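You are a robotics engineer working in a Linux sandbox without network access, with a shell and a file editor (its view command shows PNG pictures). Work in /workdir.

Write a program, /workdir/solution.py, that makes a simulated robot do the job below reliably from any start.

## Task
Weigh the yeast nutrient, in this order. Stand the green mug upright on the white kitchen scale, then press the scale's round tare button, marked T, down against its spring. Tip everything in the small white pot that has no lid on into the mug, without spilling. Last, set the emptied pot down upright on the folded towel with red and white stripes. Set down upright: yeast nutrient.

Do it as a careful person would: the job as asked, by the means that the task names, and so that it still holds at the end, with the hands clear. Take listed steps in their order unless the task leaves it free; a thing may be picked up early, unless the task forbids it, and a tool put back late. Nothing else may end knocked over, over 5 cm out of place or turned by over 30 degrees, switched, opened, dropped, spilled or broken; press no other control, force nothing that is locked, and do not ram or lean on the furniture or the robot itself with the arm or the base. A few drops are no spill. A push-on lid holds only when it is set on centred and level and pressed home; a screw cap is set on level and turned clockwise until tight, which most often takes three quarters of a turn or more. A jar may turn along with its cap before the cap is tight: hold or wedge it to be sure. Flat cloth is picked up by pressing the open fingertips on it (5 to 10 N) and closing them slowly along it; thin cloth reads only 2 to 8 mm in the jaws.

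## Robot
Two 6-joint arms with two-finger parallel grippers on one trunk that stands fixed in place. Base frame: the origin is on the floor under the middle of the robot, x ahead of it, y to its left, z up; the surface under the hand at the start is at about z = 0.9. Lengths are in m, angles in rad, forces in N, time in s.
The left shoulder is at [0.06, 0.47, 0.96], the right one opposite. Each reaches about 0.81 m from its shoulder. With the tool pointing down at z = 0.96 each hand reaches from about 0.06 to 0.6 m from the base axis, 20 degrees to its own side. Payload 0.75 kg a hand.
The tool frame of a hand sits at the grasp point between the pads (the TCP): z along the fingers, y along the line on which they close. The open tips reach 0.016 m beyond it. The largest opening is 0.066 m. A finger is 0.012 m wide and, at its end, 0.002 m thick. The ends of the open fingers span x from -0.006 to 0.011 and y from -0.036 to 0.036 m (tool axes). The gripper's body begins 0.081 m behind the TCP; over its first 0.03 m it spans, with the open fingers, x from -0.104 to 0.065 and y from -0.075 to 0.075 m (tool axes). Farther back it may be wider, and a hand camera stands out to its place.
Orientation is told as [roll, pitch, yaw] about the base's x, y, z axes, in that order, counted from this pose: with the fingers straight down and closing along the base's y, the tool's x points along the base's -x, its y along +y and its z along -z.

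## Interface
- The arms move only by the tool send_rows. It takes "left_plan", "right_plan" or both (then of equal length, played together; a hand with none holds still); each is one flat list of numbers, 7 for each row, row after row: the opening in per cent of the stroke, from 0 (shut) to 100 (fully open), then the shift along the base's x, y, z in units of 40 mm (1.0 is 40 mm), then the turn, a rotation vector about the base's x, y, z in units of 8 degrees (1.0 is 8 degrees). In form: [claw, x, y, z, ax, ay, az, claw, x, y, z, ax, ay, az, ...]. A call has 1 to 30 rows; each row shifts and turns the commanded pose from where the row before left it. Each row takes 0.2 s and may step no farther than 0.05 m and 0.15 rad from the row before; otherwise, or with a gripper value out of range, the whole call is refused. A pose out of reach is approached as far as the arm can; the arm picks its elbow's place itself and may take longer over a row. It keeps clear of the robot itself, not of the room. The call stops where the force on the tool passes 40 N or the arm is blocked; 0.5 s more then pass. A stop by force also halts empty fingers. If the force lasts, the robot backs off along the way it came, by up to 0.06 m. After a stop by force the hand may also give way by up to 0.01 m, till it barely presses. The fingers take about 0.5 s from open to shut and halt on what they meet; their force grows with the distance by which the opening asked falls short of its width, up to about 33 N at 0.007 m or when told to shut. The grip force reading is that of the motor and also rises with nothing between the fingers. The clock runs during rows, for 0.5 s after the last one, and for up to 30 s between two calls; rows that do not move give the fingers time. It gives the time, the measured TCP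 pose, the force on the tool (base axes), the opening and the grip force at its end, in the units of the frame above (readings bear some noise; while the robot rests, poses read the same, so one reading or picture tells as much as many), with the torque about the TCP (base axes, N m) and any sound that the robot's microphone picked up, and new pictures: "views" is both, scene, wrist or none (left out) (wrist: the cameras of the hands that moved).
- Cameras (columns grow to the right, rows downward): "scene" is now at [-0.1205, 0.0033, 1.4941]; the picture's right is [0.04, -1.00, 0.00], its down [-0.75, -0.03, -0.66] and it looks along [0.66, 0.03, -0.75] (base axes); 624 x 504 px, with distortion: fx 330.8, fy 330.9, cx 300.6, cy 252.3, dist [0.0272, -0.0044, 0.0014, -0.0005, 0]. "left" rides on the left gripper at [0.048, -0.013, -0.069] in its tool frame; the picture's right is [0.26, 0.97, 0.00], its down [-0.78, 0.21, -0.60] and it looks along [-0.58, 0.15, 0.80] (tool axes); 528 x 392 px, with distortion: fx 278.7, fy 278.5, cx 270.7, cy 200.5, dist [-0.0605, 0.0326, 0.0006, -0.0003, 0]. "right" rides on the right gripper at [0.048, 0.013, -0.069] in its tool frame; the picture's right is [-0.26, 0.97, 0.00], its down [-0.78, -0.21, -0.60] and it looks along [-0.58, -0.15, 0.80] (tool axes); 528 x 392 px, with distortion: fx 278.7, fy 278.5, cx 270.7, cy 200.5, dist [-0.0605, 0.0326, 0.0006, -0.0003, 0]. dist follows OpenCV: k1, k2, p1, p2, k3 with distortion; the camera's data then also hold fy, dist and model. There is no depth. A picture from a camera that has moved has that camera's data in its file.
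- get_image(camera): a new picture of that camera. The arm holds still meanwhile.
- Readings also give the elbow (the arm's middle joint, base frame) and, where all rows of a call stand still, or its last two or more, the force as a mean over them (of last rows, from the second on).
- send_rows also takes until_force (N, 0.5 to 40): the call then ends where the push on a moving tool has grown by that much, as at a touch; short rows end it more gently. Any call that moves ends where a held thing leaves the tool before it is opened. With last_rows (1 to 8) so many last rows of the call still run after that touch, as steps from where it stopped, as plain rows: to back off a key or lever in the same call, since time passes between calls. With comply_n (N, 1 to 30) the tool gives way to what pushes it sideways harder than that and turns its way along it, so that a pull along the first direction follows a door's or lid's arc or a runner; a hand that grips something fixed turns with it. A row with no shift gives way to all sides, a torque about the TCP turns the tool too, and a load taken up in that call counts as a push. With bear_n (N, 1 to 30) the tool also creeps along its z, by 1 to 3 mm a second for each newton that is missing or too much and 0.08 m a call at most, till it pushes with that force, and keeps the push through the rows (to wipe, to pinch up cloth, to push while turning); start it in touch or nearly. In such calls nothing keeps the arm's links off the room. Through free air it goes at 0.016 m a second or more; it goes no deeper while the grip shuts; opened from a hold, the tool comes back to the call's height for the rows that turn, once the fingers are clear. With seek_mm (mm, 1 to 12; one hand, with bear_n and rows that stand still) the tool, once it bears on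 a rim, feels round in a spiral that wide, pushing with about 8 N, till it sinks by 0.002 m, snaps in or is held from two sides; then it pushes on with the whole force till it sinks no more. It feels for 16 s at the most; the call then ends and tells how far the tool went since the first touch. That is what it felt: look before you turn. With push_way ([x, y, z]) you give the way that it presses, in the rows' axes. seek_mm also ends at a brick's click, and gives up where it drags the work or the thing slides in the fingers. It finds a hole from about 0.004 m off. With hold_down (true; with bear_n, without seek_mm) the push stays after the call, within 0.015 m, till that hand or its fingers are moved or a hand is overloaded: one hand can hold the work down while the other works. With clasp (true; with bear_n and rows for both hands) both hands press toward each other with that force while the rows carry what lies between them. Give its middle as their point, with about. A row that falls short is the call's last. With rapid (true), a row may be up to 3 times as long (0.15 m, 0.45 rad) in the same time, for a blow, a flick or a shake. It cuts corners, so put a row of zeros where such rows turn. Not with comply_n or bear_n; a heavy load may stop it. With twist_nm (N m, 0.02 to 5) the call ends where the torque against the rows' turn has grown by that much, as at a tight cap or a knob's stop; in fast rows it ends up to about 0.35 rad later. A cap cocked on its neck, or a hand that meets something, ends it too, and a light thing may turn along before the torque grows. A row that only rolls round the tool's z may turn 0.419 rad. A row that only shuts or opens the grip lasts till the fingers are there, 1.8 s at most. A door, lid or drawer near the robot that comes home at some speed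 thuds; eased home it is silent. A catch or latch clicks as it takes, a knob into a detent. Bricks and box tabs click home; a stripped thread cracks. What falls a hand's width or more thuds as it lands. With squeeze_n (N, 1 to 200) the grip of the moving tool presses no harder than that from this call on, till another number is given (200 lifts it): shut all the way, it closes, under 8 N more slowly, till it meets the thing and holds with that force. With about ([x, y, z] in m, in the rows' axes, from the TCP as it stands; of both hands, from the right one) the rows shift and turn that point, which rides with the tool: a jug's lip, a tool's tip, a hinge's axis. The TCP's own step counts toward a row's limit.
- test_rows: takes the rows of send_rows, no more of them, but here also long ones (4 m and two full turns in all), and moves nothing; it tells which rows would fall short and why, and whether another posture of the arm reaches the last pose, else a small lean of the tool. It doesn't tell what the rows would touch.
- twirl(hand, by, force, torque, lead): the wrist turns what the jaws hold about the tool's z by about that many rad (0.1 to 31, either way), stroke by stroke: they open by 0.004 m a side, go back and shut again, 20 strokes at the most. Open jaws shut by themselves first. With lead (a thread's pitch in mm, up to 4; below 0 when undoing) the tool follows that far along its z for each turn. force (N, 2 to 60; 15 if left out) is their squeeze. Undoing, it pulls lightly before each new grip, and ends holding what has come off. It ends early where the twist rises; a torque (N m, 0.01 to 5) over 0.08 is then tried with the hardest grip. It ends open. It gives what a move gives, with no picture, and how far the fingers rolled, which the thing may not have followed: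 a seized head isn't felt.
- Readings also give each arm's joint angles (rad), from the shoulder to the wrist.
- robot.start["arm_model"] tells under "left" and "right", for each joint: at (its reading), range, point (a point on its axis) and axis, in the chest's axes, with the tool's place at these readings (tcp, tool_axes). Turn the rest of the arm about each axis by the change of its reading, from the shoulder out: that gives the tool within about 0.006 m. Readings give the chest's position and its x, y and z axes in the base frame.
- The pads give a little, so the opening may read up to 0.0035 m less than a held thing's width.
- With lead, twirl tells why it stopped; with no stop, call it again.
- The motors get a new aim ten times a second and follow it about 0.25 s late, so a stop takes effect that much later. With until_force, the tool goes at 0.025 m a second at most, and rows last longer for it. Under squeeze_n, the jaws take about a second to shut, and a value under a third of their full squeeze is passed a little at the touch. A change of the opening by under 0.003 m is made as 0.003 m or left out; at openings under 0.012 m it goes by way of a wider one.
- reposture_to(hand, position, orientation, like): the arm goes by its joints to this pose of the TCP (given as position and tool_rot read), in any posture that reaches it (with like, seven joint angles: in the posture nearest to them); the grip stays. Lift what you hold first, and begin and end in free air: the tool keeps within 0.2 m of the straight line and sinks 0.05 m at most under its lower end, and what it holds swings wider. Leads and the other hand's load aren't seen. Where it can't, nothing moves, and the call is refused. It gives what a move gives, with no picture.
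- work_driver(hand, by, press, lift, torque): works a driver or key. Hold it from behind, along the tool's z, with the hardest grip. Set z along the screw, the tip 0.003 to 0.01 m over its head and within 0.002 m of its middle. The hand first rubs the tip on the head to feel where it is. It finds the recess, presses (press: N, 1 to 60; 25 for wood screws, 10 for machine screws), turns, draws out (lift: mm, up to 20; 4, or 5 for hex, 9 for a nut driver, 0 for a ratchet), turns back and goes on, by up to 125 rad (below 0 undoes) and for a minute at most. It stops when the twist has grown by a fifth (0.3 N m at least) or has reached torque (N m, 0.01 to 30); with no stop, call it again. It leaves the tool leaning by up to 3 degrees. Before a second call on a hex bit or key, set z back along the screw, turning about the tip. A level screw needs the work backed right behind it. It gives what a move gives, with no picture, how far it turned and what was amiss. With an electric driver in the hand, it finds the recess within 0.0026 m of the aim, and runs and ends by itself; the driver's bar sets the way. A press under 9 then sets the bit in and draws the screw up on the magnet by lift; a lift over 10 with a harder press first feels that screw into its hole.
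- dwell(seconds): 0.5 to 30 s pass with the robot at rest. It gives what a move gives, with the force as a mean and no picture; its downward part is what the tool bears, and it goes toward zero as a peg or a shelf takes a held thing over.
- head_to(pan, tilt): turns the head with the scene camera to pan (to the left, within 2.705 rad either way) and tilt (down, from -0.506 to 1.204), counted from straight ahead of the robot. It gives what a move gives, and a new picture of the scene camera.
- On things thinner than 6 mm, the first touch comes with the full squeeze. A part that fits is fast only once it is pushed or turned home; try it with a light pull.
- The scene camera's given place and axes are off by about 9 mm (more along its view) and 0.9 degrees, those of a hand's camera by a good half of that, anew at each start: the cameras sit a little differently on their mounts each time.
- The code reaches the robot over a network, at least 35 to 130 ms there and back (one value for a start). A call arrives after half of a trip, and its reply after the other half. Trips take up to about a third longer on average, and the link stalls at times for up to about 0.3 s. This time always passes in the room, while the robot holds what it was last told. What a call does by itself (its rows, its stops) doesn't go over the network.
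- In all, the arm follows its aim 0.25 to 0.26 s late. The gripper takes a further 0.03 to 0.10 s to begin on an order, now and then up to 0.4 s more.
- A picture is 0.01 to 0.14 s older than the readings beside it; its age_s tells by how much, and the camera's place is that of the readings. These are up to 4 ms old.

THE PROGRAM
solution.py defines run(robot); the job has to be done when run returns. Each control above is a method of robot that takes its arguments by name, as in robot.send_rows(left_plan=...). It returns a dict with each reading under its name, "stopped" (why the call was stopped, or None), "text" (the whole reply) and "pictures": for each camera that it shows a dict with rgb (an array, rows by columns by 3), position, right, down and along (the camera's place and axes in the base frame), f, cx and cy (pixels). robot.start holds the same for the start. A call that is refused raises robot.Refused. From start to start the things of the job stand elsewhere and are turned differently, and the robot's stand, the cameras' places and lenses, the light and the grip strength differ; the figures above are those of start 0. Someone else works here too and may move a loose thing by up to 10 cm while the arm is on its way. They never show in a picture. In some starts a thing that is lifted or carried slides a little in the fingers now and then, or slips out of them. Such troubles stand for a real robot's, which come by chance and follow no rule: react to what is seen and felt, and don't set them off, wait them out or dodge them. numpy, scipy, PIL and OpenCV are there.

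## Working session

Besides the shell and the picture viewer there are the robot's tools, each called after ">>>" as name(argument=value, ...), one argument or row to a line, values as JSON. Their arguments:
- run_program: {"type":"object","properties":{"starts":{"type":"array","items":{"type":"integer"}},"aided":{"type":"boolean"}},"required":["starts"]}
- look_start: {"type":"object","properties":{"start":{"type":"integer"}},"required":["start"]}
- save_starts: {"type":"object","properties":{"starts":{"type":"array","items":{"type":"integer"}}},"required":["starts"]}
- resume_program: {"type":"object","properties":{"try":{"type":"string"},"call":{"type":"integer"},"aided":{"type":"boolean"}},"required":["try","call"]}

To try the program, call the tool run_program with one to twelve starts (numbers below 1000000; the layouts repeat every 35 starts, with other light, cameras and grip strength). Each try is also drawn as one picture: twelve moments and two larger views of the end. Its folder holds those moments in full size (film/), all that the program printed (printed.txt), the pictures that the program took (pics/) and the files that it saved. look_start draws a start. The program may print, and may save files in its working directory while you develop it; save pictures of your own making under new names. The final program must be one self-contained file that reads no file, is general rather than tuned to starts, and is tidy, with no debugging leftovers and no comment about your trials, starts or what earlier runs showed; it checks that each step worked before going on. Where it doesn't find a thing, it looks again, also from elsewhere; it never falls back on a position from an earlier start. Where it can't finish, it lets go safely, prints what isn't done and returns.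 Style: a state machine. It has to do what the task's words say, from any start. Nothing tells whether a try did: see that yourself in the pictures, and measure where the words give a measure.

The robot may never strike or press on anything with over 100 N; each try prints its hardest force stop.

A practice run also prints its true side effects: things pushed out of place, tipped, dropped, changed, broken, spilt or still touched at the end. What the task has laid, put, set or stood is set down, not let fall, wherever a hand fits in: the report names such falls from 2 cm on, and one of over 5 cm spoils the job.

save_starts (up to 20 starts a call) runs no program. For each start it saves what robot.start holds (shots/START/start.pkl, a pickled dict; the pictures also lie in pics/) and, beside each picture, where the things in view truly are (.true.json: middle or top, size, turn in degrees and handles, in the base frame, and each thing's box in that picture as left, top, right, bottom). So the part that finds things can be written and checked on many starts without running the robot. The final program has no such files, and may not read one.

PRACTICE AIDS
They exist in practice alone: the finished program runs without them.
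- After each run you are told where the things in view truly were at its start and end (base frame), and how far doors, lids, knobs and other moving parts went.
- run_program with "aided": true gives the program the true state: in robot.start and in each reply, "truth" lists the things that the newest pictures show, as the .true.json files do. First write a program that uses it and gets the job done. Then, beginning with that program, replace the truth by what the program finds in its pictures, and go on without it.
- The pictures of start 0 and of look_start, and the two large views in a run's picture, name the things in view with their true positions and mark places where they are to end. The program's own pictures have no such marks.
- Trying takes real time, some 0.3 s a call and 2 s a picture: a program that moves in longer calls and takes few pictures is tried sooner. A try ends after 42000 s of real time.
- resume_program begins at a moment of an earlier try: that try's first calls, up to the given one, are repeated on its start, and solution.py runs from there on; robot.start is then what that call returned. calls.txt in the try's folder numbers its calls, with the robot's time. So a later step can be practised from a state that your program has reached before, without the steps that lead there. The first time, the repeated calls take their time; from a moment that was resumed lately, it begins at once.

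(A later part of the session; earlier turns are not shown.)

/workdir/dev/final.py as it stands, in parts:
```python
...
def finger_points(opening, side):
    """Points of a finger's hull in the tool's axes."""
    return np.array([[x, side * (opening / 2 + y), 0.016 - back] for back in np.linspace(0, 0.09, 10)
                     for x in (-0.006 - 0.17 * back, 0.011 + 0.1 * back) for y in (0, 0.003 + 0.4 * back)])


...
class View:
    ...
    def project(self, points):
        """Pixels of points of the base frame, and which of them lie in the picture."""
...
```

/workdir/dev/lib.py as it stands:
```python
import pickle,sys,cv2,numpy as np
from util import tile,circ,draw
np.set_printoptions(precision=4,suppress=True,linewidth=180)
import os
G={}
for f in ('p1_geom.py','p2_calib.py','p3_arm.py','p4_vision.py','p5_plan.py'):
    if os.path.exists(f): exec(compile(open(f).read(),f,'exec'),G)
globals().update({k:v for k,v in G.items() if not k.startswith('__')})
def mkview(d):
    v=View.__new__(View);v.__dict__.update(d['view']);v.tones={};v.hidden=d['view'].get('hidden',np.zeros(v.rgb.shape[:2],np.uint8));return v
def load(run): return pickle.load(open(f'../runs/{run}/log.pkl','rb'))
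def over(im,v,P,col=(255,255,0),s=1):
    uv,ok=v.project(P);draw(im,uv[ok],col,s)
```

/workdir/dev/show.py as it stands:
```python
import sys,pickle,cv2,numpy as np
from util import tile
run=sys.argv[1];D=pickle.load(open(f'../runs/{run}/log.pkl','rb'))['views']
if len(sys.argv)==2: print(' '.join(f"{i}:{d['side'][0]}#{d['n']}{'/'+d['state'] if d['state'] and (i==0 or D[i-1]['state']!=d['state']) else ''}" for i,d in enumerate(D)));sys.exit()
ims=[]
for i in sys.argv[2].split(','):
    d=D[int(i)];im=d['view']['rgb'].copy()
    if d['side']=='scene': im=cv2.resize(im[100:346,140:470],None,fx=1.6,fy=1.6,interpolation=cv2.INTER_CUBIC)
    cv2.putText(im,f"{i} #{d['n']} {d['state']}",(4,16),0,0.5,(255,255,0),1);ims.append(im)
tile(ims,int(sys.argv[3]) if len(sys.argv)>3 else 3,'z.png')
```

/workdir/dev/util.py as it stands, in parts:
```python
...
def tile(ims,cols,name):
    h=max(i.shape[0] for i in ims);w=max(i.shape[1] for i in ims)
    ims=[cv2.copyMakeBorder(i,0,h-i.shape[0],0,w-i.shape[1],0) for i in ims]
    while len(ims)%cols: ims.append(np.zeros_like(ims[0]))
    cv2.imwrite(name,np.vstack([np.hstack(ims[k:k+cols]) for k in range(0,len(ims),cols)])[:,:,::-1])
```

>>> run_program(
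  starts=[12,0],
  aided=true,
)

```text
start 12: the program ran to its end; ended at 538 s after 254 calls; force stops 0; side effects: none; picture: runs/010_start12/film.png
truly, at the start (base frame, m): mug middle [0.578, 0.162, 0.947], turned -79.0 degrees; kitchen scale pan top [0.548, 0.0, 0.918], turned -90.0 degrees; kitchen scale tare button middle [0.444, -0.055, 0.919], slid to -0.0 (shut 0.0, open 0.002); yeast nutrient pot middle [0.359, -0.189, 0.93], turned -137.0 degrees; folded tea towel middle [0.576, -0.266, 0.908], turned -26.0 degrees; tea towel middle [0.55, 0.432, 0.903], its own corners [[0.375, 0.534, 0.901], [0.378, 0.529, 0.903], [0.384, 0.531, 0.904], [0.389, 0.531, 0.906]], 26% lying open
truly, at the end (base frame, m): mug middle [0.559, -0.013, 0.965], turned -81.0 degrees; kitchen scale pan top [0.548, 0.0, 0.918], turned -90.0 degrees; kitchen scale tare button middle [0.444, -0.055, 0.919], slid to -0.0 (shut 0.0, open 0.002); yeast nutrient pot middle [0.359, -0.189, 0.93], turned -137.0 degrees; folded tea towel middle [0.576, -0.266, 0.908], turned -26.0 degrees; tea towel middle [0.55, 0.432, 0.903], its own corners [[0.375, 0.534, 0.901], [0.378, 0.529, 0.903], [0.384, 0.531, 0.904], [0.389, 0.531, 0.906]], 26% lying open
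truly, parts that move: kitchen scale tare button slides from 0 (shut) to 2 (open) mm: -0 at the start, -0 to 2 on the way, -0 at the end; narrow top drawer slides from 0 (shut) to 420 (open) mm: 0 at the start, 0 to 0 on the way, 0 at the end; induction plate heat dial turns from 210 (shut) to 0 (open) degrees: 210 at the start, 210 to 210 on the way, 210 at the end; kettle switch turns from 0 (shut) to 14 (open) degrees: 0 at the start, 0 to 0 on the way, 0 at the end; kettle lid turns from 0 (shut) to 82 (open) degrees: -0 at the start, -0 to -0 on the way, -0 at the end
take_mug: the mug doesn't stay where it is seen
take_mug: the mug doesn't stay where it is seen
tare: the display doesn't show zero
tare: the display doesn't show zero
tare: the display doesn't show zero
tare: the display doesn't show zero
tare: the display doesn't show zero
Not done: press the tare button; tip the pot into the mug; set the pot down on the striped towel

start 0: the program ran to its end; ended at 102 s after 42 calls; force stops 0; side effects: none; picture: runs/010_start0/film.png
truly, at the start (base frame, m): mug middle [0.489, 0.173, 0.947], turned -172.0 degrees; kitchen scale pan top [0.448, 0.0, 0.918], turned -90.0 degrees; kitchen scale tare button middle [0.344, -0.055, 0.919], slid to -0.0 (shut 0.0, open 0.002); yeast nutrient pot middle [0.292, -0.18, 0.93], turned -114.0 degrees; folded tea towel middle [0.531, -0.204, 0.908], turned 109.0 degrees; tea towel middle [0.45, 0.432, 0.903], its own corners [[0.275, 0.534, 0.901], [0.278, 0.529, 0.903], [0.284, 0.531, 0.904], [0.289, 0.531, 0.906]], 26% lying open; induction plate heat dial middle [0.619, -0.55, 0.937], turned to 210.0 degrees (shut 210.0, open 0.0)
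truly, at the end (base frame, m): mug middle [0.489, 0.173, 0.947], turned -172.0 degrees; kitchen scale pan top [0.448, 0.0, 0.918], turned -90.0 degrees; kitchen scale tare button middle [0.344, -0.055, 0.919], slid to -0.0 (shut 0.0, open 0.002); yeast nutrient pot middle [0.292, -0.18, 0.93], turned -114.0 degrees; folded tea towel middle [0.531, -0.204, 0.908], turned 109.0 degrees; measuring jug middle [0.7, 0.315, 0.972], turned -90.0 degrees; kitchen scale middle [0.43, 0.0, 0.909], turned -90.0 degrees; tea towel middle [0.45, 0.432, 0.903], its own corners [[0.275, 0.534, 0.901], [0.278, 0.529, 0.903], [0.284, 0.531, 0.904], [0.289, 0.531, 0.906]], 26% lying open; kettle switch middle [0.728, 0.066, 0.938], turned to 0.0 degrees (shut 0.0, open 14.0); kettle middle [0.823, 0.038, 1.014], turned -120.0 degrees; kettle base middle [0.839, 0.066, 0.911], turned -120.0 degrees; kettle lid middle [0.838, 0.062, 1.115], turned to -0.0 degrees (shut 0.0, open 82.0); induction plate heat dial middle [0.619, -0.55, 0.937], turned to 210.0 degrees (shut 210.0, open 0.0); trial jar middle [0.9, 0.37, 1.025], turned -90.0 degrees
truly, parts that move: kitchen scale tare button slides from 0 (shut) to 2 (open) mm: -0 at the start, -0 to -0 on the way, -0 at the end; induction plate heat dial turns from 210 (shut) to 0 (open) degrees: 210 at the start, 210 to 210 on the way, 210 at the end; kettle switch turns from 0 (shut) to 14 (open) degrees: 0 at the start, 0 to 0 on the way, 0 at the end; kettle lid turns from 0 (shut) to 82 (open) degrees: -0 at the start, -0 to -0 on the way, -0 at the end; narrow top drawer slides from 0 (shut) to 420 (open) mm: 0 at the start, 0 to 0 on the way, 0 at the end
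EXC /{c[1].score:.2f}'+('' if f.score>self.sure else ' NONE'))
                                                                                                                                                                                                        ~^^^
IndexError: list index out of range
```

```bash
cd /workdir; cut -c1-170 runs/010_start12/trace.txt | grep -v " line " | head -120; grep -v " line " runs/010_start0/trace.txt | cut -c1-170 | head -30
```

```text
== calibrate #0 t=0.0
  calib 0.00022 31 [5, 5]
== survey #25 t=75.8
    find kitchen scale v10s [ 0.568 -0.002  0.9  ] yaw 0 d [88. -2.] score 0.77/0.47
    find kitchen scale v11l [ 0.553 -0.005  0.9  ] yaw 0 d [-15.  -3.] score 0.81/0.31
    find kitchen scale v12s [ 0.568 -0.002  0.9  ] yaw 0 d [15.  3.] score 0.77/0.32
== take_mug #30 t=86.1
    find green mug v13s [0.5695 0.175  0.9   ] yaw 0 d [ 89.5 175. ] score 0.69/0.61
    find green mug v13s [0.56   0.0735 0.918 ] yaw 0 d [ 7.  78.5] score 0.07/0.01 NONE
    find green mug v14l [0.576 0.178 0.9  ] yaw 0 d [6.5 3. ] score 0.73/0.36
    find green mug v15l [0.5775 0.178  0.9   ] yaw 0 d [1.5 0. ] score 0.71/0.23
    find green mug v16l [0.5775 0.1785 0.9   ] yaw 0 d [0.  0.5] score 0.71/0.70
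    find green mug v17l [0.59  0.177 0.9  ] yaw 0 d [12.5 -1.5] score 0.73/0.56
    find green mug v18l [0.572  0.1815 0.9   ] yaw 0 d [-4.   3.5] score 0.75/0.16
    find green mug v19l [0.572  0.1815 0.9   ] yaw 0 d [0. 0.] score 0.72/0.18
    find green mug v20l [0.572 0.182 0.9  ] yaw 0 d [0.  0.5] score 0.71/0.69
    find green mug v21l [0.5835 0.182  0.9   ] yaw 0 d [11.5  0. ] score 0.75/0.63
    find green mug v22l [0.5675 0.1885 0.9   ] yaw 0 d [-4.5  7. ] score 0.77/0.13
    find green mug v23l [0.5675 0.1875 0.9   ] yaw 0 d [ 0. -1.] score 0.71/0.55
    find green mug v24l [0.567 0.188 0.9  ] yaw 0 d [-0.5  0.5] score 0.71/0.69
    find green mug v25l [0.5775 0.187  0.9   ] yaw 0 d [10.5 -1. ] score 0.64/0.59
    find green mug v26l [0.561 0.194 0.9  ] yaw 0 d [-6.5  5.5] score 0.72/0.72
    find green mug v27l [0.5625 0.195  0.9   ] yaw 0 d [1.5 1. ] score 0.72/0.18
    find green mug v28l [0.562  0.1945 0.9   ] yaw 0 d [-0.5 -0.5] score 0.71/0.33
    find green mug v29l [0.5715 0.1945 0.9   ] yaw 0 d [9.5 0. ] score 0.74/0.61
  FAIL the mug doesn't stay where it is seen
== take_mug #85 t=190.7
    find green mug v30s [0.547  0.1985 0.9   ] yaw 0 d [ 67.  198.5] score 0.69/0.62
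    find green mug v30s [0.493  0.0795 0.918 ] yaw 0 d [-60.   84.5] score 0.01/0.00 NONE
    find green mug v31l [0.553 0.202 0.9  ] yaw 0 d [6.  3.5] score 0.73/0.73
    find green mug v32l [0.5545 0.2015 0.9   ] yaw 0 d [ 1.5 -0.5] score 0.76/0.29
    find green mug v33l [0.5535 0.202  0.9   ] yaw 0 d [-1.   0.5] score 0.76/0.76
    find green mug v34l [0.562 0.197 0.9  ] yaw 0 d [ 8.5 -5. ] score 0.62/0.59
    find green mug v35l [0.5445 0.203  0.9   ] yaw 0 d [-8.5  1. ] score 0.72/0.13
    find green mug v36l [0.5465 0.2015 0.9   ] yaw 0 d [ 2.  -1.5] score 0.77/0.76
    find green mug v37l [0.5455 0.2025 0.9   ] yaw 0 d [-1.  1.] score 0.75/0.74
    find green mug v38l [0.5645 0.1905 0.9   ] yaw 0 d [ 19. -12.] score 0.72/0.63
    find green mug v39l [0.554 0.19  0.9  ] yaw 0 d [  9.5 -13. ] score 0.71/0.17
    find green mug v40l [0.555 0.19  0.9  ] yaw 0 d [1. 0.] score 0.74/0.29
    find green mug v41l [0.555  0.1905 0.9   ] yaw 0 d [0.  0.5] score 0.65/0.61
    find green mug v42l [0.565  0.1895 0.9   ] yaw 0 d [10. -1.] score 0.64/0.58
    find green mug v43l [0.55  0.199 0.9  ] yaw 0 d [-4.  9.] score 0.69/0.16
    find green mug v44l [0.5515 0.1985 0.9   ] yaw 0 d [ 1.5 -0.5] score 0.67/0.25
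    find green mug v45l [0.5505 0.1985 0.9   ] yaw 0 d [-1.  0.] score 0.70/0.35
    find green mug v46l [0.5605 0.199  0.9   ] yaw 0 d [10.   0.5] score 0.75/0.63
  FAIL the mug doesn't stay where it is seen
== take_mug #141 t=299.7
    find green mug v47s [0.5355 0.202  0.9   ] yaw 0 d [ 55.5 202. ] score 0.68/0.53
    find green mug v47s [0.457  0.0805 0.918 ] yaw 0 d [-96.   85.5] score 0.01/0.00 NONE
    find green mug v48l [0.5425 0.2075 0.9   ] yaw 0 d [7.  5.5] score 0.70/0.70
    find green mug v49l [0.5435 0.2065 0.9   ] yaw 0 d [ 1. -1.] score 0.69/0.15
    find green mug v50l [0.544  0.2065 0.9   ] yaw 0 d [0.5 0. ] score 0.70/0.70
    find green mug v51l [0.552  0.2065 0.9   ] yaw 0 d [8. 0.] score 0.66/0.65
== stand_mug #155 t=324.9
    find green mug v52l [ 0.5625 -0.0005  0.918 ] yaw 0 d [9.5 4.5] score 0.68/0.66
    figures 4 48.5
== tare #167 t=349.5
    find open white pot v54r [ 0.363 -0.191  0.9  ] yaw 0 d [1.5 5. ] score 0.94/0.43
    find tare button v55r [ 0.4471 -0.0559  0.921 ] yaw 0 d [-1.9  4.1] score 0.95/0.32
    find tare button v56r [ 0.4468 -0.0566  0.921 ] yaw 0 d [-0.4 -0.8] score 0.95/0.21
  #177 t=367.0 send_rows STOP=None ['heard: click']
    figures 2 28.5
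  FAIL the display doesn't show zero
== tare #183 t=383.1
    find open white pot v59r [ 0.3625 -0.191   0.9   ] yaw 0 d [1. 5.] score 0.93/0.47
    find tare button v60r [ 0.4471 -0.0574  0.921 ] yaw 0 d [-1.9  2.6] score 0.94/0.94
    find tare button v61r [ 0.4475 -0.0566  0.921 ] yaw 0 d [0.4 0.8] score 0.95/0.25
  #193 t=400.7 send_rows STOP=None ['heard: click']
    figures 2 28.5
  FAIL the display doesn't show zero
== tare #200 t=420.5
    find open white pot v64r [ 0.362 -0.191  0.9  ] yaw 0 d [0.5 5. ] score 0.94/0.55
    find tare button v65r [ 0.4468 -0.0574  0.921 ] yaw 0 d [-2.2  2.6] score 0.94/0.94
    find tare button v66r [ 0.446  -0.0574  0.921 ] yaw 0 d [-0.8  0. ] score 0.94/0.23
  #210 t=438.1 send_rows STOP=None ['heard: click']
    figures 2 28.5
  FAIL the display doesn't show zero
== tare #218 t=459.6
    find open white pot v69r [ 0.363 -0.191  0.9  ] yaw 0 d [1.5 5. ] score 0.94/0.48
    find tare button v70r [ 0.4471 -0.057   0.921 ] yaw 0 d [-1.9  3. ] score 0.94/0.33
    find tare button v71r [ 0.4468 -0.0566  0.921 ] yaw 0 d [-0.4  0.4] score 0.94/0.23
  #229 t=478.7 send_rows STOP=None ['heard: click']
    figures 2 28.5
  FAIL the display doesn't show zero
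== tare #236 t=498.5
    find open white pot v74r [ 0.3625 -0.191   0.9   ] yaw 0 d [1. 5.] score 0.95/0.48
    find tare button v75r [ 0.4471 -0.0574  0.921 ] yaw 0 d [-1.9  2.6] score 0.94/0.94
    find tare button v76r [ 0.4468 -0.057   0.921 ] yaw 0 d [-0.4  0.4] score 0.95/0.22
  #246 t=515.9 send_rows STOP=None ['heard: click']
    figures 2 28.5
  FAIL the display doesn't show zero
== calibrate #0 t=0.0
  calib 0.00017 29 [5, 5]
== survey #25 t=73.5
    find kitchen scale v10s [ 0.462 -0.011  0.9  ] yaw -1 d [-18. -11.] score 0.81/0.52
    find kitchen scale v11l [ 0.452 -0.006  0.9  ] yaw -1 d [-10.   5.] score 0.75/0.38
    find kitchen scale v12s [ 0.462 -0.011  0.9  ] yaw -1 d [10. -5.] score 0.80/0.33
== take_mug #31 t=85.0
    find green mug v13s [0.5035 0.1705 0.9   ] yaw 0 d [ 23.5 170.5] score 0.72/0.48
    find green mug v13s [0.3745 0.077  0.918 ] yaw 0 d [-77.5  83. ] score 0.01/0.00 NONE
    find green mug v14l [0.5105 0.1735 0.9   ] yaw 0 d [7. 3.] score 0.59/0.23
    find green mug v15l [0.5115 0.174  0.9   ] yaw 0 d [1.  0.5] score 0.65/0.65
    find green mug v16l [0.5115 0.1735 0.9   ] yaw 0 d [ 0.  -0.5] score 0.66/0.27
Traceback (most recent call last):
IndexError: list index out of range
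```

```bash
cd /workdir/dev; python3 show.py 010_start12 14,16,17,11,53,57 3; cp z.png z1.png; cat > t8.py <<'E'
from lib import *
D=load('009_start12')['views'];ims=[]
for i in (44,50,59,65,68,71):
    v=mkview(D[i]);d=D[i+1];s=4
    im=cv2.resize(np.clip(v.rgb.astype(float)**0.55*12,0,255).astype(np.uint8),None,fx=s,fy=s,interpolation=cv2.INTER_CUBIC)
    for sd,c in((1,(255,0,0)),(-1,(0,200,0))):
        P=finger_points(d['width'],sd)
        for k in range(4):
            uv=v.project(d['tcp']+P[k::4]@d['tool'].T)[0]*s+1.5
            cv2.polylines(im,[uv.astype(np.int32)],False,c,1)
    u=(v.project(d['tcp']-0.04*d['tool'][:,2])[0]*s).astype(int)
    ims.append(im[u[1]-220:u[1]+220,u[0]-260:u[0]+260])
tile(ims,3,'z.png')
E
python3 t8.py
```

```text
(no output)
```

View /workdir/dev/z1.png

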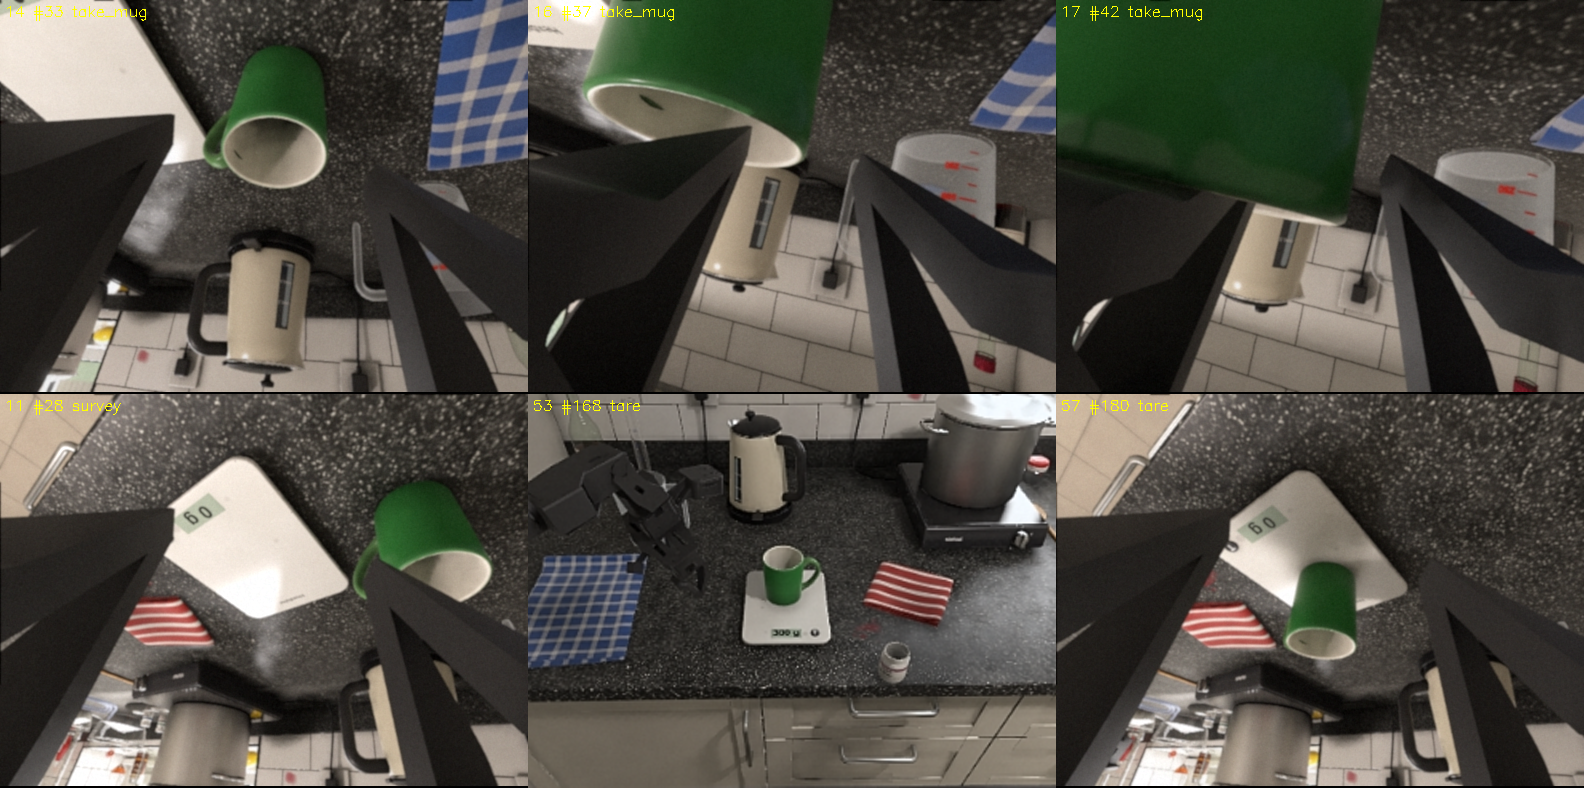

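View /workdir/dev/z.png

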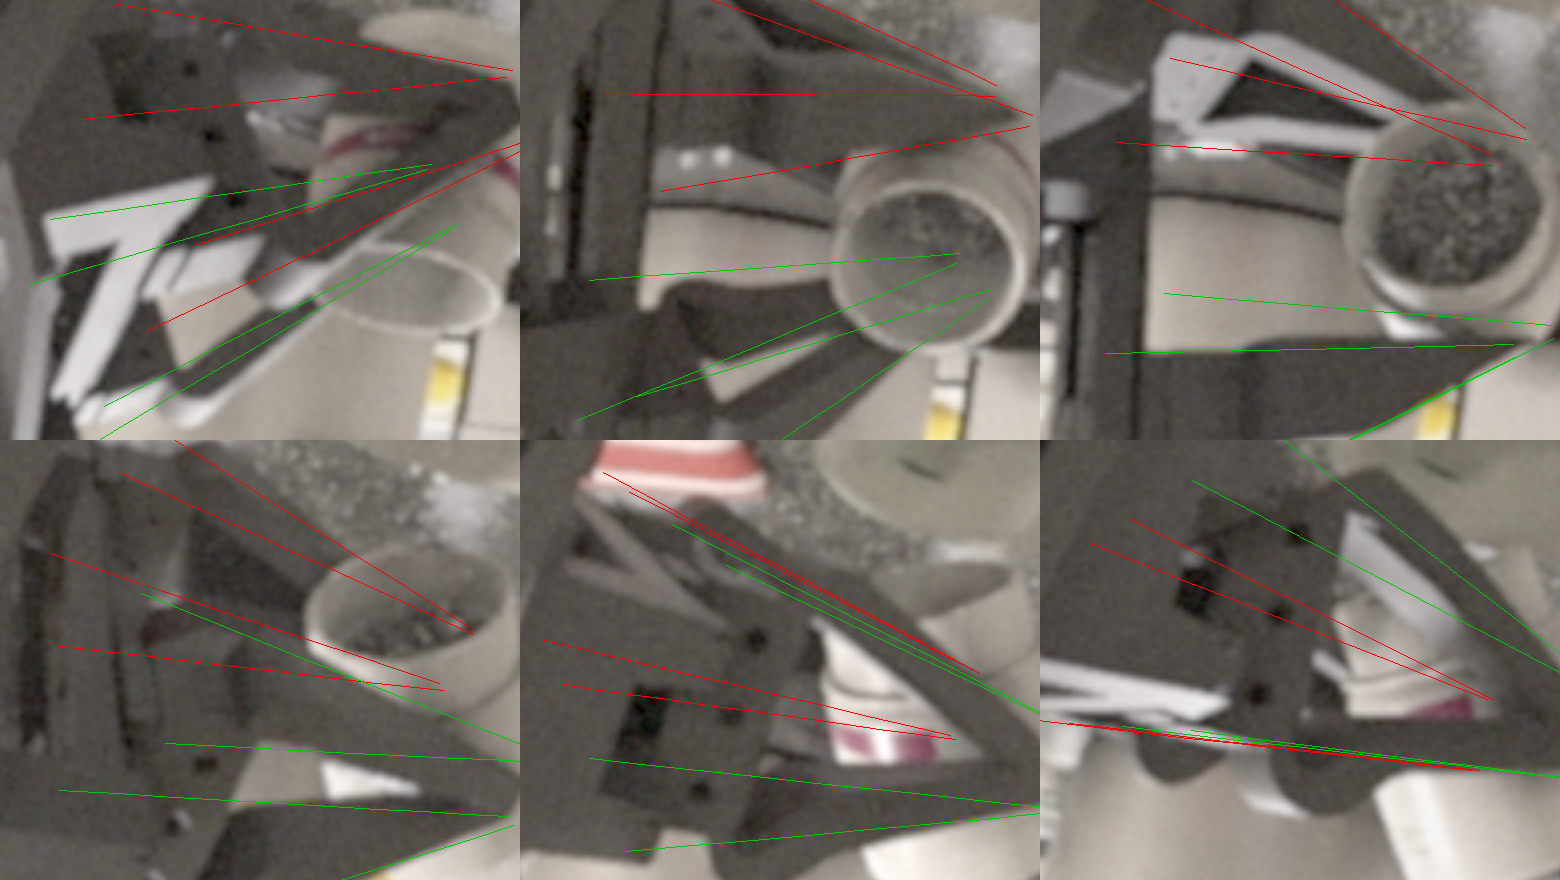

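```bash
cd /workdir/dev; wc -l p*.py wrap.py; cat build.sh; cat p1_geom.py p2_calib.py
```

```text
  232 p1_geom.py
   89 p2_calib.py
  195 p3_arm.py
  242 p4_vision.py
  106 p5_plan.py
  358 p6_job.py
   15 plot.py
   75 wrap.py
 1312 total
#!/bin/sh
cd /workdir/dev
cat p1_geom.py p2_calib.py p3_arm.py p4_vision.py p5_plan.py p6_job.py > final.py
if [ "$1" = final ]; then cp final.py ../solution.py; else cat final.py wrap.py > ../solution.py; fi
python3 -m py_compile ../solution.py && wc -l final.py
from collections import Counter, namedtuple

import cv2
import numpy as np
from scipy.spatial.transform import Rotation

# ---------------------------------------------------------------- geometry

COUNTER = 0.9
UP = np.array([0.0, 0.0, 1.0])
rad = np.radians


def rotation(vector):
    return Rotation.from_rotvec(np.asarray(vector, float)).as_matrix()


def turn_of(matrix):
    return Rotation.from_matrix(matrix).as_rotvec()


def about_y(angle):
    c, s = np.cos(angle), np.sin(angle)
    return np.array([[c, 0, s], [0, 1, 0], [-s, 0, c]])


def about_z(angle):
    c, s = np.cos(angle), np.sin(angle)
    return np.array([[c, -s, 0], [s, c, 0], [0, 0, 1]])


def wrap(angle):
    return (angle + np.pi) % (2 * np.pi) - np.pi


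def ramp(value, low, high):
    return np.clip((value - low) / (high - low), 0, 1)


def unit(vectors):
    return vectors / (np.linalg.norm(vectors, axis=-1, keepdims=True) + 1e-12)


def heading(azimuth):
    return np.stack([np.cos(azimuth), np.sin(azimuth), np.zeros_like(azimuth, float)], -1)


def bearing(vector):
    return float(np.arctan2(vector[1], vector[0]))


def at_height(point, z):
    return np.array([point[0], point[1], z])


def apart(a, b):
    """Distance of two points in the plan."""
    return float(np.hypot(a[0] - b[0], a[1] - b[1]))


def aim(azimuth, pitch, roll=0.0):
    """Tool axes that point along an azimuth, pitched below the horizon and rolled about themselves."""
    return about_z(azimuth) @ about_y(pitch + np.pi / 2) @ about_z(roll)


class Failure(Exception):
    """A step could not be done."""


# ---------------------------------------------------------------- kinematics

class Chain:
    """One arm's links. Joints: waist, shoulder, elbow, forearm roll, wrist pitch, wrist roll."""

    USED = [0, 1, 3, 4, 5, 6]
    UPPER = np.array([0.0597, 0.0, 0.3])
    FORE, HAND = 0.3, 0.1996

    def __init__(self, side, start):
        model = start["arm_model"][side]
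        self.sign = 1 if side == "right" else -1
        self.shoulder = np.array(start["chest position"]) + model["point"][1]
        self.limits = np.array(model["range"])[self.USED]

    def links(self, q):
        """Elbow, wrist and TCP, and the axes of the forearm and the tool."""
        upper = about_z(self.sign * q[0]) @ about_y(q[1])
        fore = upper @ about_y(q[2])
        tool = fore @ about_z(self.sign * q[3]) @ about_y(q[4]) @ about_z(self.sign * q[5])
        elbow = self.shoulder + upper @ self.UPPER
        wrist = elbow + self.FORE * fore[:, 2]
        return elbow, wrist, wrist + self.HAND * tool[:, 2], fore, tool

    def forward(self, q):
        _, _, tcp, _, tool = self.links(q)
        return tcp, tool

    def inverse(self, tcp, tool):
        """Joint angles with the elbow up and the wrist bent the positive way; None if out of reach."""
        wrist = tcp - self.HAND * tool[:, 2] - self.shoulder
        out, upper = np.hypot(wrist[0], wrist[1]), np.linalg.norm(self.UPPER)
        cosine = (wrist @ wrist - upper ** 2 - self.FORE ** 2) / (2 * upper * self.FORE)
        if abs(cosine) > 1:
            return None
        bend, crank = np.arccos(cosine), np.arctan2(self.UPPER[0], self.UPPER[2])
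        lean = np.arctan2(out, wrist[2]) - np.arctan2(self.FORE * np.sin(bend), upper + self.FORE * cosine)
        waist = bearing(wrist)
        m = (about_z(waist) @ about_y(lean + bend)).T @ tool
        return np.array([self.sign * waist, lean - crank, bend + crank,
                         self.sign * np.arctan2(m[1, 2], m[0, 2]), np.arccos(np.clip(m[2, 2], -1, 1)),
                         self.sign * np.arctan2(m[2, 1], -m[2, 0])])

    def comfortable(self, q):
        """Whether a posture keeps off the joints' ends, full stretch and the straight wrist."""
        return (q is not None and q[2] > 0.62 and q[4] > 0.26
                and bool(np.all(q > self.limits[:, 0] + 0.16) and np.all(q < self.limits[:, 1] - 0.16)))

    def give(self, q, load):
        """How far gravity pulls each joint beyond its command, and the half width of its friction band."""
        elbow, wrist, tcp, _, _ = self.links(q)
        out = heading(self.sign * q[0])
        upper, fore, hand = (elbow - self.shoulder) @ out, (wrist - elbow) @ out, (tcp - wrist) @ out
        shoulder_sag = 0.058 * upper + 0.0445 * fore + 0.009 * hand + 0.003 * load * (upper + fore + hand)
        elbow_sag = 0.024 * fore + 0.038 * hand + 0.005 * load * (fore + hand)
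        sag = np.array([0.0, shoulder_sag, elbow_sag, 0.0, 0.0, 0.0])
        band = np.array([0.0026, 0.0074 + 0.54 * abs(shoulder_sag), 0.007, 0.003, 0.004, 0.003])
        return sag, band


def finger_points(opening, side):
    """Points of a finger's hull in the tool's axes."""
    return np.array([[x, side * (opening / 2 + y), 0.016 - back] for back in np.linspace(0, 0.09, 10)
                     for x in (-0.006 - 0.17 * back, 0.011 + 0.1 * back) for y in (0, 0.003 + 0.4 * back)])


def box_points(low, high, counts):
    spans = [np.linspace(*span) for span in zip(low, high, counts)]
    return np.stack(np.meshgrid(*spans), -1).reshape(-1, 3)


BODY_POINTS = np.vstack([box_points((-0.104, -0.075, -0.111), (0.065, 0.075, -0.081), (12, 11, 2)),
                         box_points((0.03, -0.03, -0.081), (0.062, 0.03, -0.064), (3, 5, 2)),
                         box_points((-0.04, -0.04, -0.2), (0.04, 0.04, -0.13), (3, 3, 3))])


def hand_points(opening):
    return np.vstack([finger_points(opening, 1), finger_points(opening, -1), BODY_POINTS])


# ---------------------------------------------------------------- pictures

class View:
    """A picture with its lens, its place and its axes (columns: right, down, along)."""

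    def __init__(self, picture):
        self.rgb = np.ascontiguousarray(picture["rgb"])
        self.focal = np.array([picture["f"], picture.get("fy", picture["f"])], float)
        self.centre = np.array([picture["cx"], picture["cy"]], float)
        self.dist = np.array(picture.get("dist", np.zeros(5)), float)
        self.place = np.array(picture["position"], float)
        self.axes = Rotation.from_matrix(
            np.array([picture["right"], picture["down"], picture["along"]], float).T).as_matrix()
        self.hidden = np.zeros(self.rgb.shape[:2], np.uint8)
        self.tones = {}

    def tone(self, name, blur):
        """How white, green, red or plain (free of colour) each pixel is."""
        key = name, round(blur, 1)
        if key not in self.tones:
            r, g, b = cv2.GaussianBlur(self.rgb.astype(np.float32), (0, 0), 0.5).transpose(2, 0, 1)
            if name == "white":
                image = np.log(np.minimum(np.minimum(r, g), b) + 8) / 0.8
            elif name == "green":
                image = ramp((g - np.maximum(r, b)) / (g + 10), 0.08, 0.3)
            elif name == "red":
                image = ramp((r - np.maximum(g, b)) / (r + 10), 0.2, 0.45)
            else:
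                tint = np.log((np.stack([r, b], -1) + 10) / (g[..., None] + 10))
                image = 1 - ramp(np.linalg.norm(tint - np.median(tint, (0, 1)), axis=-1), 0.15, 0.4)
            self.tones[key] = cv2.GaussianBlur(image.astype(np.float32), (0, 0), max(key[1], 0.3))
        return self.tones[key]

    def hide(self, points):
        """Marks the part of the picture that a convex body covers."""
        points = points[(points - self.place) @ self.axes[:, 2] > 0.008]
        if len(points) > 2:
            hull = cv2.convexHull(np.clip(self.project(points)[0], -5000, 5000).astype(np.int32))
            cv2.fillConvexPoly(self.hidden, hull, 1)
            cv2.polylines(self.hidden, [hull], True, 1, 5)

    def project(self, points):
        """Pixels of points of the base frame, and which of them lie in the picture."""
        local = (np.asarray(points, float) - self.place) @ self.axes
        depth = np.maximum(local[..., 2], 0.005)
        x, y = local[..., 0] / depth, local[..., 1] / depth
        r2 = x * x + y * y
        k1, k2, p1, p2, _ = self.dist
        capped = np.minimum(r2, 3.0)
        gain = 1 + capped * (k1 + k2 * capped)
        u = self.focal[0] * (x * gain + 2 * p1 * x * y + p2 * (r2 + 2 * x * x)) + self.centre[0]
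        v = self.focal[1] * (y * gain + 2 * p2 * x * y + p1 * (r2 + 2 * y * y)) + self.centre[1]
        rows, columns = self.hidden.shape
        inside = (local[..., 2] > 0.005) & (r2 < 3.0) & (u > 2) & (v > 2) & (u < columns - 3) & (v < rows - 3)
        return np.stack([u, v], -1), inside

    def rays(self, pixels):
        """Directions of pixels in the camera's own axes."""
        lens = np.array([[self.focal[0], 0, self.centre[0]], [0, self.focal[1], self.centre[1]], [0, 0, 1]])
        flat = cv2.undistortPoints(np.asarray(pixels, float).reshape(-1, 1, 2), lens, self.dist)[:, 0]
        return np.c_[flat, np.ones(len(flat))]

    def sample(self, image, points):
        """Values of an image of this view at points of the base frame, and which of them are seen."""
        pixels, inside = self.project(points)
        flat = np.clip(pixels.reshape(-1, 2), -9, 9999).astype(np.float32)
        count = len(flat)
        table = np.resize(flat, (-(-count // 512), 512, 2))
        values = cv2.remap(image, table, None, cv2.INTER_LINEAR).reshape(-1, *image.shape[2:])[:count]
        hidden = cv2.remap(self.hidden, table, None, cv2.INTER_NEAREST).ravel()[:count]
        return values.reshape(inside.shape + image.shape[2:]), inside & (hidden == 0).reshape(inside.shape)


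def plan_grid(low, high, step, z):
    """Points of a level rectangle; the first index runs along x, the second along y."""
    x, y = np.meshgrid(np.arange(low[0], high[0], step), np.arange(low[1], high[1], step), indexing="ij")
    return np.stack([x, y, np.full_like(x, z)], -1)


def meet_plane(place, directions, z):
    return place + directions * ((z - place[..., 2:]) / directions[..., 2:])


# ---------------------------------------------------------------- calibration

class Calibration:
    """Finds the joints' offsets and the hand cameras' mounts from pictures of the speckled counter.

    A speck that two pictures show has to come out at one place on the counter from both.
    """

    ARM_SPREAD = np.r_[rad([1.5, 1.0, 1.0, 3.0, 3.0, 4.0]), [0.004] * 3, rad([0.5] * 3)]
    SHOT_SPREAD = np.r_[[0.0005] * 3, rad([0.1] * 3)]
    SPECK_SPREAD = 0.001

    def __init__(self):
        self.shots, self.matches = [], []

    @staticmethod
    def specks(view):
        """SIFT features of the counter, seen from straight above: places, descriptors and rays."""
        grid = plan_grid((0.2, -0.45), (0.75, 0.45), 0.001, COUNTER)
        rgb, seen = view.sample(view.rgb, grid)
        grey = cv2.cvtColor(rgb, cv2.COLOR_RGB2GRAY).astype(np.float32)
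        detail = grey - cv2.GaussianBlur(grey, (0, 0), 8)
        contrast = np.sqrt(cv2.GaussianBlur(detail ** 2, (0, 0), 8))
        colour = cv2.GaussianBlur((rgb.max(2) - rgb.min(2)).astype(np.float32), (0, 0), 3)
        near = ((grid - view.place) ** 2).sum(-1) < 0.9 * (view.place[2] - COUNTER)
        usable = cv2.erode((seen & near & (colour < 28) & (contrast > 2.5)).astype(np.uint8), np.ones((9, 9)))
        even = np.clip(128 + 40 * detail / (contrast + 2), 0, 255).astype(np.uint8)
        sift = cv2.SIFT_create()
        keys = sorted(sift.detect(even, usable), key=lambda k: -k.response)[:1500]
        if len(keys) < 20:
            return None
        keys, descriptors = sift.compute(even, keys)
        places = grid[0, 0] + 0.001 * np.array([[k.pt[1] - 0.25, k.pt[0] - 0.25, 0] for k in keys])
        return places[:, :2], descriptors, view.rays(view.project(places)[0])

    def add(self, arm, view):
        specks = self.specks(view)
        if specks is None:
            return
        places, descriptors, rays = specks
        for index, (_, _, (other_places, other_descriptors, other_rays)) in enumerate(self.shots):
            pairs = cv2.BFMatcher().knnMatch(descriptors, other_descriptors, 2)
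            pairs = np.array([(a.queryIdx, a.trainIdx) for a, b in pairs if a.distance < 0.8 * b.distance], int)
            pairs = pairs.reshape(-1, 2)
            pairs = pairs[np.linalg.norm(places[pairs[:, 0]] - other_places[pairs[:, 1]], axis=1) < 0.08]
            if len(pairs) < 15:
                continue
            _, agree = cv2.findHomography(1000 * places[pairs[:, 0]], 1000 * other_places[pairs[:, 1]],
                                          cv2.RANSAC, 1.2)
            pairs = pairs[agree.ravel() > 0] if agree is not None else pairs[:0]
            if len(pairs) >= 15:
                pairs = pairs[np.linspace(0, len(pairs) - 1, min(len(pairs), 30)).astype(int)]
                self.matches.append((len(self.shots), index, rays[pairs[:, 0]], other_rays[pairs[:, 1]]))
        self.shots.append((arm, arm.read.copy(), specks))

    def linked(self, arm):
        """How many of an arm's pictures share specks with another picture."""
        return sum(self.shots[i][0] is arm for i in {i for match in self.matches for i in match[:2]})

    def solve(self):
        """Sets the errors of every arm that has pictures; gives the specks' median misfit as an angle."""
        arms = list(dict.fromkeys(shot[0] for shot in self.shots))
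        first = np.concatenate([np.full(len(m[2]), m[0]) for m in self.matches])
        second = np.concatenate([np.full(len(m[2]), m[1]) for m in self.matches])
        rays = [np.concatenate([m[k] for m in self.matches]) for k in (2, 3)]
        size = 12 * len(arms)

        def misfit(x):
            errors = x[:size].reshape(-1, 12) * self.ARM_SPREAD
            noise = x[size:].reshape(-1, 6) * self.SHOT_SPREAD
            poses = [arm.camera(joints, errors[arms.index(arm)]) for arm, joints, _ in self.shots]
            places = np.array([pose[0] for pose in poses]) + noise[:, :3]
            axes = rotation(noise[:, 3:]) @ np.array([pose[1] for pose in poses])
            a, b = (meet_plane(places[k], np.einsum("nij,nj->ni", axes[k], r), COUNTER)
                    for k, r in zip((first, second), rays))
            ranges = np.linalg.norm(a - places[first], axis=1) + np.linalg.norm(b - places[second], axis=1)
            return ((a - b)[:, :2] / ranges[:, None]).ravel() / self.SPECK_SPREAD

        x = np.zeros(size + 6 * len(self.shots))
        for width in (60, 20, 6, 2, 1.5, 1.5):
            now = misfit(x)
            slope = np.array([(misfit(x + 1e-3 * nudge) - now) / 1e-3 for nudge in np.eye(len(x))])
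            weighted = slope / (1 + (now / width) ** 2)
            x -= np.linalg.solve(weighted @ slope.T + np.eye(len(x)), weighted @ now + x)
        for arm, errors in zip(arms, x[:size].reshape(-1, 12)):
            arm.errors = errors * self.ARM_SPREAD
        return float(np.median(np.abs(misfit(x)))) * self.SPECK_SPREAD
```

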